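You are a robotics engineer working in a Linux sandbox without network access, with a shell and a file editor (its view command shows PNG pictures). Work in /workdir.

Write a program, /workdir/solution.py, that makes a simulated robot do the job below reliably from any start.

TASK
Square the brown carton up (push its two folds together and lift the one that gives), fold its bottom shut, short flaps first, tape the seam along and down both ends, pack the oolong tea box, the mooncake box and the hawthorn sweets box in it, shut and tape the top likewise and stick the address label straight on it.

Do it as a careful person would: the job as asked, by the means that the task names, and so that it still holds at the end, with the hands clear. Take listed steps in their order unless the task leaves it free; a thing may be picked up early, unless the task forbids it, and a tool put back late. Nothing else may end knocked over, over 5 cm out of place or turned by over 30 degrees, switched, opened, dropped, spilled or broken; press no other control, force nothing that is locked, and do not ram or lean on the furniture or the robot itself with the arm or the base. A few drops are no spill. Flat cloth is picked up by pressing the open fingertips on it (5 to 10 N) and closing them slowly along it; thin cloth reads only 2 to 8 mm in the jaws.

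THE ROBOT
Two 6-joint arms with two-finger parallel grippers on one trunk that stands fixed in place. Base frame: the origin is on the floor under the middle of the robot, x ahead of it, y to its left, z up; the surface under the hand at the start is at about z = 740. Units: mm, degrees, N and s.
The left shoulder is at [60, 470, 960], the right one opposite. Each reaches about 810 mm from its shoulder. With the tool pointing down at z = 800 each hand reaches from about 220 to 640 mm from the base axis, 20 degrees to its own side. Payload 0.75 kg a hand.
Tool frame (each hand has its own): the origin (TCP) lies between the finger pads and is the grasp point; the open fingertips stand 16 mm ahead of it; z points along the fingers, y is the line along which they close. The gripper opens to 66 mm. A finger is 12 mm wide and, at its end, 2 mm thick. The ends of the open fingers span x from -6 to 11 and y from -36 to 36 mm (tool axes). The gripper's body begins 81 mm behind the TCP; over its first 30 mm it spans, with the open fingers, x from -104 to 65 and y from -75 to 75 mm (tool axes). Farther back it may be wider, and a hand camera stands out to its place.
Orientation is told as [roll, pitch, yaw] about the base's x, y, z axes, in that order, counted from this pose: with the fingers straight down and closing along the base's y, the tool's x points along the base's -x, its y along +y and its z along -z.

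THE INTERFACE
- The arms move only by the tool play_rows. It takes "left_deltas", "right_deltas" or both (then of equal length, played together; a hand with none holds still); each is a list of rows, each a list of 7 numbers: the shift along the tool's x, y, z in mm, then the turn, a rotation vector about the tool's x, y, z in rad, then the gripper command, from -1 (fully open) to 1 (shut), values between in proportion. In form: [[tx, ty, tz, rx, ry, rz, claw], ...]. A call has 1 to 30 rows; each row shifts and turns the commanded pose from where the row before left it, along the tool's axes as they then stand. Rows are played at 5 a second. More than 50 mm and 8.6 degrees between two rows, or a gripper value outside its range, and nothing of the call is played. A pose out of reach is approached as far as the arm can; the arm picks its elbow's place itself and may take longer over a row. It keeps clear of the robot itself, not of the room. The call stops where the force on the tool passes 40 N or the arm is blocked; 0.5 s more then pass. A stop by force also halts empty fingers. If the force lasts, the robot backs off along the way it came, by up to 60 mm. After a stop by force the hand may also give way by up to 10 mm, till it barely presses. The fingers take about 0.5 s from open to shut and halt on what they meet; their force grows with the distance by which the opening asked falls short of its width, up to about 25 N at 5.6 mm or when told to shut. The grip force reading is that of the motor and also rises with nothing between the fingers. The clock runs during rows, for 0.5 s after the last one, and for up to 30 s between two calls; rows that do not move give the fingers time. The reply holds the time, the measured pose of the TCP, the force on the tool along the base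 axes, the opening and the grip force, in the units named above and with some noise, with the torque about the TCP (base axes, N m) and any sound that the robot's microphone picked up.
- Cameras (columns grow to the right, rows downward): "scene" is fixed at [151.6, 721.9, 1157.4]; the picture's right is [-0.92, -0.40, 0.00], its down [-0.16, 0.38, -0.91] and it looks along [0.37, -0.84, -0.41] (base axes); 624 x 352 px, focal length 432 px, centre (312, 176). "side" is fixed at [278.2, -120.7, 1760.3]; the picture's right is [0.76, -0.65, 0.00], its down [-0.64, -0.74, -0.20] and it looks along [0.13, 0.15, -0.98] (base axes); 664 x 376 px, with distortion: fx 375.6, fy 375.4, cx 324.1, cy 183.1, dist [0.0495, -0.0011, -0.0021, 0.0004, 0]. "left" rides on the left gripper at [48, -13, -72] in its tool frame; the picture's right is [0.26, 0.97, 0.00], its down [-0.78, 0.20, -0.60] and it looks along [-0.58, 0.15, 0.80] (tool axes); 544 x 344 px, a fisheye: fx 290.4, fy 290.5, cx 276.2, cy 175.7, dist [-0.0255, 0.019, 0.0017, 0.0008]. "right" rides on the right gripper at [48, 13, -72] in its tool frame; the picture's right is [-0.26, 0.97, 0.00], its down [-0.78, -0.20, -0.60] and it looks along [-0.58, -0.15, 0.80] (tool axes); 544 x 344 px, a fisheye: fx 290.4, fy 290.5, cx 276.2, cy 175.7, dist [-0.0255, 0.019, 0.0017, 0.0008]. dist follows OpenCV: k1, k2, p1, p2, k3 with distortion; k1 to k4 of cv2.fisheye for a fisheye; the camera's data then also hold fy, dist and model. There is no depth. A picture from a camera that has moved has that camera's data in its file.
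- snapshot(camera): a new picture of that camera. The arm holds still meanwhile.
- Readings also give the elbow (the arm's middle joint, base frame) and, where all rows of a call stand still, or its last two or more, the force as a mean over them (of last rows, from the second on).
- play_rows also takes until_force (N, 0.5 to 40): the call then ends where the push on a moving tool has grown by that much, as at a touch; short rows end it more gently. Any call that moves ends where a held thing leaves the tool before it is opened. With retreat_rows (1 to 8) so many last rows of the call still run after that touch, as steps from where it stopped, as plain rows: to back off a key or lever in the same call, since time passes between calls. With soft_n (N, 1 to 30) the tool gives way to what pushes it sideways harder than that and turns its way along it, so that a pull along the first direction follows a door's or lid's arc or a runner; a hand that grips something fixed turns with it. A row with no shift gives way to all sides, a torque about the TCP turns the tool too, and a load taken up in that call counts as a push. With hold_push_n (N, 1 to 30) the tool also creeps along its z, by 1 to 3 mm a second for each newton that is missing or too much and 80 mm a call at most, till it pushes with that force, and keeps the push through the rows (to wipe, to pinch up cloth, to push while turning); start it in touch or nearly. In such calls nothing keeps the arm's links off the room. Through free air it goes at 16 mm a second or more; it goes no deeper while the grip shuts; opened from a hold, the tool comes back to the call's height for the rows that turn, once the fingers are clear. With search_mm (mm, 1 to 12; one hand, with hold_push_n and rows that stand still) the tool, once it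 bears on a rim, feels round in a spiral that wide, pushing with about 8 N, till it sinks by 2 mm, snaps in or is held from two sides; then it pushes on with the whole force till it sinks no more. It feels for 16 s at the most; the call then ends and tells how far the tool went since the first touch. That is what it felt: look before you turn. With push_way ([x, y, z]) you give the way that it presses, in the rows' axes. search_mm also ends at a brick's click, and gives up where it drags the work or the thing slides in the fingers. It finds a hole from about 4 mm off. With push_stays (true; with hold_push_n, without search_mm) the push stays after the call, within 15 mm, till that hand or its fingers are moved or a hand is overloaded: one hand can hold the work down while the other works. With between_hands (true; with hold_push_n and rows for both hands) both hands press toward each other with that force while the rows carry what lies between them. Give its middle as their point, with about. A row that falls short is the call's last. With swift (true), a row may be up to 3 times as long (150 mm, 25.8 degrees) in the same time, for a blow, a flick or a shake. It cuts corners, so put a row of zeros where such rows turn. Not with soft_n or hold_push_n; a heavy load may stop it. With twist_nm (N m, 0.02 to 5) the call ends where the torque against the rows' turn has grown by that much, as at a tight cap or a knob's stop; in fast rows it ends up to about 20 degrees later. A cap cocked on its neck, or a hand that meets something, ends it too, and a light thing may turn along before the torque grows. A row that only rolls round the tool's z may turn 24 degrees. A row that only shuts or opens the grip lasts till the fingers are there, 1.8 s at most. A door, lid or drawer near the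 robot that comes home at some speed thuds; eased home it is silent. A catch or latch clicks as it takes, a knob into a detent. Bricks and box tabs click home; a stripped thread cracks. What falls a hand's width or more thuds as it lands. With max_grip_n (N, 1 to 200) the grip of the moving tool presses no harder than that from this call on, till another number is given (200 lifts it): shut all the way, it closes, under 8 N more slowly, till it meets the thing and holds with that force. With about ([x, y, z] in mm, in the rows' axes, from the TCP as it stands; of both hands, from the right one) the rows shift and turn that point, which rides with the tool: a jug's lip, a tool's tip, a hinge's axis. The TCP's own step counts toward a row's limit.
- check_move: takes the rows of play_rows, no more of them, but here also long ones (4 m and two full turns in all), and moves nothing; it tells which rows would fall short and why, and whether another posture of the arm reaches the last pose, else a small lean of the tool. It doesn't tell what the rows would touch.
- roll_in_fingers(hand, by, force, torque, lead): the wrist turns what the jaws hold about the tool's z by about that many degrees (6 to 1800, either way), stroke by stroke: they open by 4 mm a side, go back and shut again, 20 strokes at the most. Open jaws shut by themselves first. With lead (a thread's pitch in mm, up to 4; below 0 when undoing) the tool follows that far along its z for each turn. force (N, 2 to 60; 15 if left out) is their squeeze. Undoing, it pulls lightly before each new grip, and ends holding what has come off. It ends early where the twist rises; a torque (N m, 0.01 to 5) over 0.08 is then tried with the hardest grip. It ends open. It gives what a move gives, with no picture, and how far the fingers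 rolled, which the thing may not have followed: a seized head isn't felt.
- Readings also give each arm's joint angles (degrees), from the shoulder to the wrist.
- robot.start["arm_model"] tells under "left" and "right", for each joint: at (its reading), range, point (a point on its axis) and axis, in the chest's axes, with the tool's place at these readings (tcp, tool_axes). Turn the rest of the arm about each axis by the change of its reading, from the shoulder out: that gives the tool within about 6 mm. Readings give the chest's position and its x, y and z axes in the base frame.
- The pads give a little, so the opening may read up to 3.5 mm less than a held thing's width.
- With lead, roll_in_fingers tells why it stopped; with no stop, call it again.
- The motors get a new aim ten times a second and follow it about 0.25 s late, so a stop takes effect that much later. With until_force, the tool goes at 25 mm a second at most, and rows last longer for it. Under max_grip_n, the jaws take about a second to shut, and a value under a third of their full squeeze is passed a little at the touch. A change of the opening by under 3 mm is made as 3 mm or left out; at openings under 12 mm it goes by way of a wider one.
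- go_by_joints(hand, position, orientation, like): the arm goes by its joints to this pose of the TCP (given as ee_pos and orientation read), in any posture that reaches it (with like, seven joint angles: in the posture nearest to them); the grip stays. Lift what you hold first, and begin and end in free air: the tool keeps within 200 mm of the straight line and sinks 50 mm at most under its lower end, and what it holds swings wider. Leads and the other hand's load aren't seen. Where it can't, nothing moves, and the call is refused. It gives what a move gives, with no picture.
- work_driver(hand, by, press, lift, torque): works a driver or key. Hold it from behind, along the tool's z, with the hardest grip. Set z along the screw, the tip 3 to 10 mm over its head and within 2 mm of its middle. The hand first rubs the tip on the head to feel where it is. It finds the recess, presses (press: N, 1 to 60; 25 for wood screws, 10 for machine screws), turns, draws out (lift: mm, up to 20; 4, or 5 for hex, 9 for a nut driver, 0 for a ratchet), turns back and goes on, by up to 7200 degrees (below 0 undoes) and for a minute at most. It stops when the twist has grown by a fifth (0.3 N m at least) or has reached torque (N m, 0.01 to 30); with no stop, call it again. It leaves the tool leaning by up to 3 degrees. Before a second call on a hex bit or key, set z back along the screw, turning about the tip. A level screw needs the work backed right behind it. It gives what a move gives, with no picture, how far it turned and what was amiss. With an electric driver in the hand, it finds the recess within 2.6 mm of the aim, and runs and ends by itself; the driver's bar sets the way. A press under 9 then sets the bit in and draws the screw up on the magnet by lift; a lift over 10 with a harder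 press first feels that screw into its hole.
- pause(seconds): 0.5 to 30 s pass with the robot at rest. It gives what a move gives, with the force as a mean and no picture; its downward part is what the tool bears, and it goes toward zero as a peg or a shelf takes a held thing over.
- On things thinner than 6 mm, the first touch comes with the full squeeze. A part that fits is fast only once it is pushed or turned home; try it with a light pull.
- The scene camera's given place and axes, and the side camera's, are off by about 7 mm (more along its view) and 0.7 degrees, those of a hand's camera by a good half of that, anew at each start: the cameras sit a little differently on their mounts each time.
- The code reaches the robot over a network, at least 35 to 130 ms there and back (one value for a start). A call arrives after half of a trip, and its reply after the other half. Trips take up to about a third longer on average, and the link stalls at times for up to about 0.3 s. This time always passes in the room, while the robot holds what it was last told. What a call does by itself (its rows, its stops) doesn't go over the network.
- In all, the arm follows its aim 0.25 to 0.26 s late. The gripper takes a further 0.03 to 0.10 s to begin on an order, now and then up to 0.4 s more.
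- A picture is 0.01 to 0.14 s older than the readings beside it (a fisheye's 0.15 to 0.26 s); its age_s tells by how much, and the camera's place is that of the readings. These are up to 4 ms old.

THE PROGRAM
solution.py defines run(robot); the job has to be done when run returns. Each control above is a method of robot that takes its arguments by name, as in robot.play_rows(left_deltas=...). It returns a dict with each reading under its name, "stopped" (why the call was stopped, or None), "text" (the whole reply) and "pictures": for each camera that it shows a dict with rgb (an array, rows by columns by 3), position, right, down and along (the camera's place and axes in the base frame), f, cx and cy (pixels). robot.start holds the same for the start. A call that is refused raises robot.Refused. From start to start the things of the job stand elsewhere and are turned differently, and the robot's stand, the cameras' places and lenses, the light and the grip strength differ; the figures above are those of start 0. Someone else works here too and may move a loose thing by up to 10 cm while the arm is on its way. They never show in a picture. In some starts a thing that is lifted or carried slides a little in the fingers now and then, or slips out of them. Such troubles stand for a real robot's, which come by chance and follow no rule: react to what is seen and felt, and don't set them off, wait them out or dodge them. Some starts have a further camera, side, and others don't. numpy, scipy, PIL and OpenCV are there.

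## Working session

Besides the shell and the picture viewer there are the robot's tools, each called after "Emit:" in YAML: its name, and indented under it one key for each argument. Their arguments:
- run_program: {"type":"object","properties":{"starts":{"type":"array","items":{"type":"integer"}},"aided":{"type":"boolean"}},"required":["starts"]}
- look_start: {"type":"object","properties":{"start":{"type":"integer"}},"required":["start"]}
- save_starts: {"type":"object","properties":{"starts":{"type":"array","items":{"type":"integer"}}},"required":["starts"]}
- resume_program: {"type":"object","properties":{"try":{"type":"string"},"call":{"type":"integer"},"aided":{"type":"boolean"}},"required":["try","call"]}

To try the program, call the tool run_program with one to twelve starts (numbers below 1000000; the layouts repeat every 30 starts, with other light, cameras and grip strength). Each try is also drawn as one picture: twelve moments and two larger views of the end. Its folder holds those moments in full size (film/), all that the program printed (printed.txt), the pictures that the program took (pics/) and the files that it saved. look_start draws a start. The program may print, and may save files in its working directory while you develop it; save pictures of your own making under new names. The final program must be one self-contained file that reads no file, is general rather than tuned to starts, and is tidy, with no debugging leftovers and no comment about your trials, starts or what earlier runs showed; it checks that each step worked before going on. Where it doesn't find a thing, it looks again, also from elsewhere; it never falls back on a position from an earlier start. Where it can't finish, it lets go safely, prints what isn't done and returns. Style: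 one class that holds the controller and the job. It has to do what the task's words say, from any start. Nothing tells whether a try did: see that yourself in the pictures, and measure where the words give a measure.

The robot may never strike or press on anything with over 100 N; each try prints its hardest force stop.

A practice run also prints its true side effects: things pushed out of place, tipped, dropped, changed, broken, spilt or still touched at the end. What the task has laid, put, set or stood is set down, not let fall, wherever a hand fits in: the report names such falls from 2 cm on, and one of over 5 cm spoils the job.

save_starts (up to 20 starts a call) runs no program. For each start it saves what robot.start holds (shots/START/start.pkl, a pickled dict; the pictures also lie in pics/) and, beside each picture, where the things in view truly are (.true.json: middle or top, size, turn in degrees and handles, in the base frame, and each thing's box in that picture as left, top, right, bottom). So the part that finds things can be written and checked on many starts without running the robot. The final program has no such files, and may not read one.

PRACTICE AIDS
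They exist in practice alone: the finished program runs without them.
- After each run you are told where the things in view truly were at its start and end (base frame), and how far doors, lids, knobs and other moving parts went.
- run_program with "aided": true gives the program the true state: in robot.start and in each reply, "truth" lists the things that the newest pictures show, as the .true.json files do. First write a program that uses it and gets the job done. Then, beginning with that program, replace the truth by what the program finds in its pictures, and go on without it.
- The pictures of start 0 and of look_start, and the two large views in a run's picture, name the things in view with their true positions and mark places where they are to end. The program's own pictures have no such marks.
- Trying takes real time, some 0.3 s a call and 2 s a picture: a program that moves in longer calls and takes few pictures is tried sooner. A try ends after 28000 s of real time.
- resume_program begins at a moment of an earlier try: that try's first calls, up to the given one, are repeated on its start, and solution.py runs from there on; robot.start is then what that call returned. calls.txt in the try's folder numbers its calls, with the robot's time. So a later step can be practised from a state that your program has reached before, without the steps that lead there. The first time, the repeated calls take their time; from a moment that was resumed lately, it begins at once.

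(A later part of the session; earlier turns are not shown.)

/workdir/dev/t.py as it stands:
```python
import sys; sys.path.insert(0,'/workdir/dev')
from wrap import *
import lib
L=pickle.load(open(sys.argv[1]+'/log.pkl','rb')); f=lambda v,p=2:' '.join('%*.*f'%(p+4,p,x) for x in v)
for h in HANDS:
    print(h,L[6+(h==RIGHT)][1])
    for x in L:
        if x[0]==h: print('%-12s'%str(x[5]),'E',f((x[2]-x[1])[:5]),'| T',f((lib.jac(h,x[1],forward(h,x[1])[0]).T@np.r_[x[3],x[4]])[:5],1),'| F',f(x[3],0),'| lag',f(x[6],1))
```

Emit:
resume_program:
  try: "045_start7"
  call: 32
  aided: true

```text
start 7: the program ran to its end; ended at 82 s after 28 calls; force stops 0; side effects: none; picture: runs/047_start7/film.png
truly, at the start (base frame, mm): brown carton middle [420.0, 109.0, 742.0], turned -88.0 degrees; oolong tea box middle [336.0, -268.0, 760.0], turned 60.0 degrees; brown carton inside top [375.0, 107.0, 813.0], turned -88.0 degrees; mooncake box middle [459.0, -354.0, 758.0], turned 76.0 degrees; hawthorn sweets box middle [320.0, -436.0, 756.0], turned -87.0 degrees; address label middle [651.0, -282.0, 815.0], turned -79.0 degrees; brown carton left bottom flap middle [336.0, 135.0, 748.0], turned to 0.0 degrees (shut 90.0, open 0.0); brown carton front bottom flap middle [334.0, 105.0, 742.0], turned to 0.0 degrees (shut 90.0, open 0.0); brown carton left wall middle [419.0, 139.0, 748.0], turned to 2.0 degrees (shut 90.0, open 0.0); brown carton back bottom flap middle [339.0, -35.0, 751.0], turned to 0.0 degrees (shut 90.0, open 0.0); brown carton back wall middle [426.0, -31.0, 751.0], turned to 178.0 degrees (shut 90.0, open 0.0); brown carton right bottom flap middle [345.0, -65.0, 744.0], turned to -0.0 degrees (shut 90.0, open 0.0);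 brown carton left top flap middle [501.0, 142.0, 748.0], turned to 0.0 degrees (shut 90.0, open 0.0); brown carton front top flap middle [506.0, 112.0, 742.0], turned to 0.0 degrees (shut 90.0, open 0.0); brown carton right wall middle [427.0, -62.0, 744.0], turned to 2.0 degrees (shut 90.0, open 0.0); brown carton back top flap middle [512.0, -28.0, 751.0], turned to 0.0 degrees (shut 90.0, open 0.0)
truly, at the end (base frame, mm): brown carton middle [352.0, 163.0, 742.0], turned -62.0 degrees; oolong tea box middle [336.0, -268.0, 760.0], turned 60.0 degrees; brown carton inside top [313.0, 142.0, 813.0], turned -62.0 degrees; mooncake box middle [459.0, -354.0, 758.0], turned 76.0 degrees; hawthorn sweets box middle [320.0, -436.0, 756.0], turned -87.0 degrees; address label middle [651.0, -282.0, 815.0], turned -79.0 degrees; brown carton back wall middle [418.0, 39.0, 751.0], turned to 178.0 degrees (shut 90.0, open 0.0); brown carton left wall middle [338.0, 190.0, 748.0], turned to 2.0 degrees (shut 90.0, open 0.0); brown carton left bottom flap middle [265.0, 151.0, 748.0], turned to 0.0 degrees (shut 90.0, open 0.0); brown carton back bottom flap middle [342.0, -1.0, 751.0], turned to 0.0 degrees (shut 90.0, open 0.0); brown carton back top flap middle [494.0, 80.0, 751.0], turned to 0.0 degrees (shut 90.0, open 0.0); brown carton left top flap middle [411.0, 228.0, 748.0], turned to 0.0 degrees (shut 90.0, open 0.0); brown carton front bottom flap middle [276.0, 122.0, 742.0], turned to 0.0 degrees (shut 90.0, open 0.0); brown carton front top flap middle [429.0, 203.0, 742.0], turned to 0.0 degrees (shut 90.0, open 0.0); red tape gun middle [436.0, 356.0, 769.0], turned 12.0 degrees; leaflet middle [777.0, 131.0, 873.0], turned -92.0 degrees
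truly, parts that move: brown carton left bottom flap turns from 90 (shut) to 0 (open) degrees: 0 at the start, 0 to 0 on the way, 0 at the end; brown carton front bottom flap turns from 90 (shut) to 0 (open) degrees: 0 at the start, 0 to 0 on the way, 0 at the end; brown carton left wall turns from 90 (shut) to 0 (open) degrees: 2 at the start, 2 to 2 on the way, 2 at the end; brown carton back bottom flap turns from 90 (shut) to 0 (open) degrees: 0 at the start, 0 to 0 on the way, 0 at the end; brown carton back wall turns from 90 (shut) to 0 (open) degrees: 178 at the start, 178 to 178 on the way, 178 at the end; brown carton right bottom flap turns from 90 (shut) to 0 (open) degrees: -0 at the start, -0 to -0 on the way, -0 at the end; brown carton left top flap turns from 90 (shut) to 0 (open) degrees: 0 at the start, 0 to 0 on the way, 0 at the end; brown carton front top flap turns from 90 (shut) to 0 (open) degrees: 0 at the start, 0 to 0 on the way, 0 at the end
  #55 on l 415 144 767 lag -2 1 -3 F -2 3 8 w 0.0 || r 416 -68 769 lag -2 -1 -1 F -1 -3 12 w 0.0
  #56 90 l 377 144 765 lag 0 2 -4 F 4 -2 0 w 0.0 || r 381 -69 770 lag 3 -2 0 F 6 2 4 w 0.0
[390.58  38.58 -86.18]
  #57 90 l 376 203 768 lag -1 0 -2 F 3 -2 0 w 0.0 || r 379 -10 769 lag 2 -3 -1 F -4 -8 8 w 0.0
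[389.08  91.33 -87.93]
  #58 105 l 350 201 767 lag -1 2 -3 F 3 -2 0 w 0.0 || r 401 -5 770 lag -2 -1 0 F -4 -5 6 w 0.0
[386.17  93.5  -76.97]
  #59 120 l 326 192 766 lag -1 2 -3 F 2 -1 -1 w 0.0 || r 426 4 770 lag -2 -3 0 F -5 -7 6 w 0.0
[385.42  93.08 -65.14]
[384.75 101.33 -61.84]
```

```bash
cd /workdir && python3 dev/t.py runs/047_start7
```

```text
left [ 26.6  32.7 109.4  -1.8  13.7   1.4]
hi           E  -0.43   0.13  -1.27   0.21  -0.11 | T  -0.2   0.5   1.5  -0.1   0.9 | F   -3    2   -0 | lag  -2.7  -0.1  -2.0
20           E  -0.05  -0.03  -0.29   0.01  -0.15 | T  -0.2  -0.8  -0.9   0.0  -0.3 | F    1   -0    1 | lag  -2.1   2.5  -2.1
12           E  -0.02  -0.30  -0.35   0.04  -0.55 | T  -0.1  -0.2   0.5   0.0   0.3 | F   -2    1    2 | lag  -3.5   3.5  -4.6
8            E  -0.11  -0.30  -0.34   0.41  -0.77 | T  -0.2  -0.2   1.0   0.0   0.6 | F   -3    2    2 | lag  -3.6   3.1  -4.3
6            E  -0.10  -0.17  -0.39   0.18  -0.62 | T  -0.1  -0.3   0.7   0.0   0.5 | F   -2    1    2 | lag  -2.7   2.5  -2.9
4            E  -0.15  -0.17  -0.44   0.32  -0.53 | T  -0.2  -0.4   0.7  -0.0   0.5 | F   -2    2    2 | lag  -2.5   2.0  -2.7
2            E  -0.19   0.07  -0.46   0.84  -0.84 | T  -0.3  -1.6   1.4  -0.0   0.9 | F   -6    4    7 | lag  -2.2   1.9  -0.8
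0            E  -0.13   0.38  -0.61   0.55  -0.98 | T  -0.2  -2.6   1.6   0.0   1.2 | F   -8    5   10 | lag  -1.9   2.1   1.3
(0, 0, -3)   E  -0.13   0.65  -0.64   0.84  -0.25 | T   0.1  -6.1   0.6  -0.0   1.1 | F  -11    5   19 | lag  -1.4   2.1   1.0
(0, 0, -6)   E  -0.13   0.97  -0.48   0.84  -0.15 | T   0.4  -7.9  -0.3   0.0   0.8 | F  -11    5   23 | lag  -1.4   2.1   1.0
(3, 0, -6)   E  -0.29   0.81  -0.53  -0.29  -0.68 | T   0.7  -5.5   2.1   0.1   1.6 | F  -15    6   19 | lag  -1.3   2.0   1.0
(-3, 0, -6)  E   0.20   1.05  -0.08   0.11  -0.29 | T  -0.3  -8.3  -0.4  -0.1   0.7 | F  -12    6   23 | lag  -1.3   2.0   1.0
(0, 3, -6)   E  -0.56   0.98  -0.12  -0.14  -0.54 | T   1.6  -5.8  -0.4   0.2   0.3 | F  -10    1   16 | lag  -1.3   2.1   1.0
(0, -3, -6)  E   0.43   0.87  -0.40   0.40  -0.59 | T  -1.0  -5.9   0.6  -0.1   0.9 | F  -10    7   18 | lag  -1.3   2.0   1.0
(0, 0, -6)   E  -0.04   0.93  -0.30  -0.17  -0.48 | T  -0.1  -7.1  -0.1   0.1   0.8 | F  -11    5   21 | lag  -1.3   2.0   1.0
(0, 0, -3)   E   0.13   0.62  -0.47  -1.87  -0.58 | T  -0.0  -5.7   0.7  -0.0   1.0 | F  -11    6   17 | lag  -1.3   2.1   1.0
(0, 0, 0)    E  -0.03   0.29  -0.61  -0.38  -0.69 | T   0.1  -4.9   1.9   0.0   1.5 | F  -13    6   17 | lag  -1.3   1.9   1.0
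(0, 0, 3)    E   0.02  -0.17  -0.43  -0.95  -0.79 | T   0.2  -1.2   1.8   0.0   1.0 | F   -7    3    6 | lag   0.5   1.0   1.4
(0, 0, 6)    E  -0.01  -0.48  -0.47  -1.13  -0.21 | T   0.2  -0.3   0.4   0.0   0.3 | F   -2    0    2 | lag   3.0  -0.6   3.0
(0, 0, 9)    E   0.03  -0.84  -0.29  -0.65  -0.41 | T  -0.2   0.4   1.4   0.0   0.5 | F   -3    2    1 | lag   5.1  -0.9   4.1
right [-34.7  30.7 113.3   0.7  10.6  -1.1]
hi           E   0.02  -0.11  -0.76   0.26  -0.29 | T   0.5   0.2   1.4   0.1   0.8 | F   -3   -3    0 | lag  -1.2   1.3  -1.5
20           E   0.02  -0.22   0.14   0.33  -0.31 | T  -0.2  -0.8  -0.8   0.0  -0.2 | F    1    1    1 | lag  -2.0   0.8  -2.1
12           E   0.00  -0.28   0.05   0.26  -0.67 | T  -0.1  -0.5  -0.1  -0.0   0.1 | F   -1   -0    2 | lag  -2.8  -0.1  -3.0
8            E   0.02  -0.14  -0.12  -1.43  -0.56 | T   0.1  -0.6   0.0  -0.0   0.1 | F   -1   -1    2 | lag  -1.9  -0.7  -1.9
6            E   0.03  -0.25  -0.15  -1.47  -0.68 | T   0.1  -0.6   0.7   0.0   0.5 | F   -2   -2    3 | lag  -2.4  -0.9  -2.8
4            E  -0.05  -0.01  -0.23  -0.16  -0.72 | T   0.1  -2.2   0.8   0.0   0.7 | F   -5   -4    8 | lag  -2.0  -0.4  -0.9
2            E  -0.06   0.31  -0.42  -0.12  -0.82 | T   0.2  -2.8   1.5   0.0   1.1 | F   -7   -6   11 | lag  -2.0  -0.5   1.0
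0            E  -0.02   0.57  -0.46  -0.80  -1.13 | T   0.6  -4.3   3.0   0.0   1.9 | F  -13  -10   17 | lag  -1.6  -0.4   2.9
(0, 0, -3)   E  -0.02   0.71  -0.27  -0.83  -0.49 | T   0.3  -6.0   1.3  -0.0   1.1 | F  -12   -9   19 | lag  -0.6   0.4   2.4
(0, 0, -6)   E  -0.03   1.02  -0.13  -0.80  -0.39 | T   0.4  -7.0   0.2   0.0   0.7 | F  -10   -8   21 | lag  -0.6   0.3   2.4
(3, 0, -6)   E   0.34   0.90  -0.33  -1.34  -0.57 | T  -0.2  -6.5   1.7  -0.0   1.4 | F  -14   -9   21 | lag  -0.5   0.4   2.4
(-3, 0, -6)  E  -0.50   1.11   0.12   1.11  -0.23 | T   1.7  -8.9  -1.4   0.2   0.1 | F   -7   -9   24 | lag  -0.4   0.4   2.4
(0, 3, -6)   E  -0.60   0.93  -0.23   0.90  -0.55 | T   1.9  -8.2   1.6   0.2   1.5 | F  -14  -14   27 | lag  -0.5   0.6   2.5
(0, -3, -6)  E   0.53   1.08   0.02  -2.13  -0.25 | T  -0.7  -8.8  -0.8  -0.1   0.5 | F  -11   -6   25 | lag  -0.5   0.3   2.3
(0, 0, -6)   E   0.03   1.01  -0.12  -1.48  -0.39 | T   0.4  -7.6  -0.1   0.1   0.6 | F  -10   -8   22 | lag  -0.5   0.4   2.4
(0, 0, -3)   E   0.08   0.71  -0.27  -2.22  -0.50 | T   0.1  -6.6   1.4  -0.0   1.2 | F  -13   -9   21 | lag  -0.5   0.4   2.4
(0, 0, 0)    E  -0.05   0.41  -0.42  -0.59  -0.61 | T   0.5  -5.9   0.8   0.1   0.9 | F  -10   -8   19 | lag  -0.5   0.4   2.5
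(0, 0, 3)    E  -0.12   0.14  -0.62   0.53  -0.70 | T   0.3  -6.0   2.8   0.0   1.8 | F  -15  -11   21 | lag  -0.7   0.4   2.6
(0, 0, 6)    E  -0.16  -0.26  -0.47   1.05  -0.91 | T   0.3  -3.0   2.7   0.0   1.5 | F  -11   -8   13 | lag   0.6   1.3   3.0
(0, 0, 9)    E  -0.13  -0.60  -0.53   0.10  -0.27 | T   0.2   0.0   1.1   0.0   0.5 | F   -3   -2    2 | lag   3.2   2.6   4.3
```

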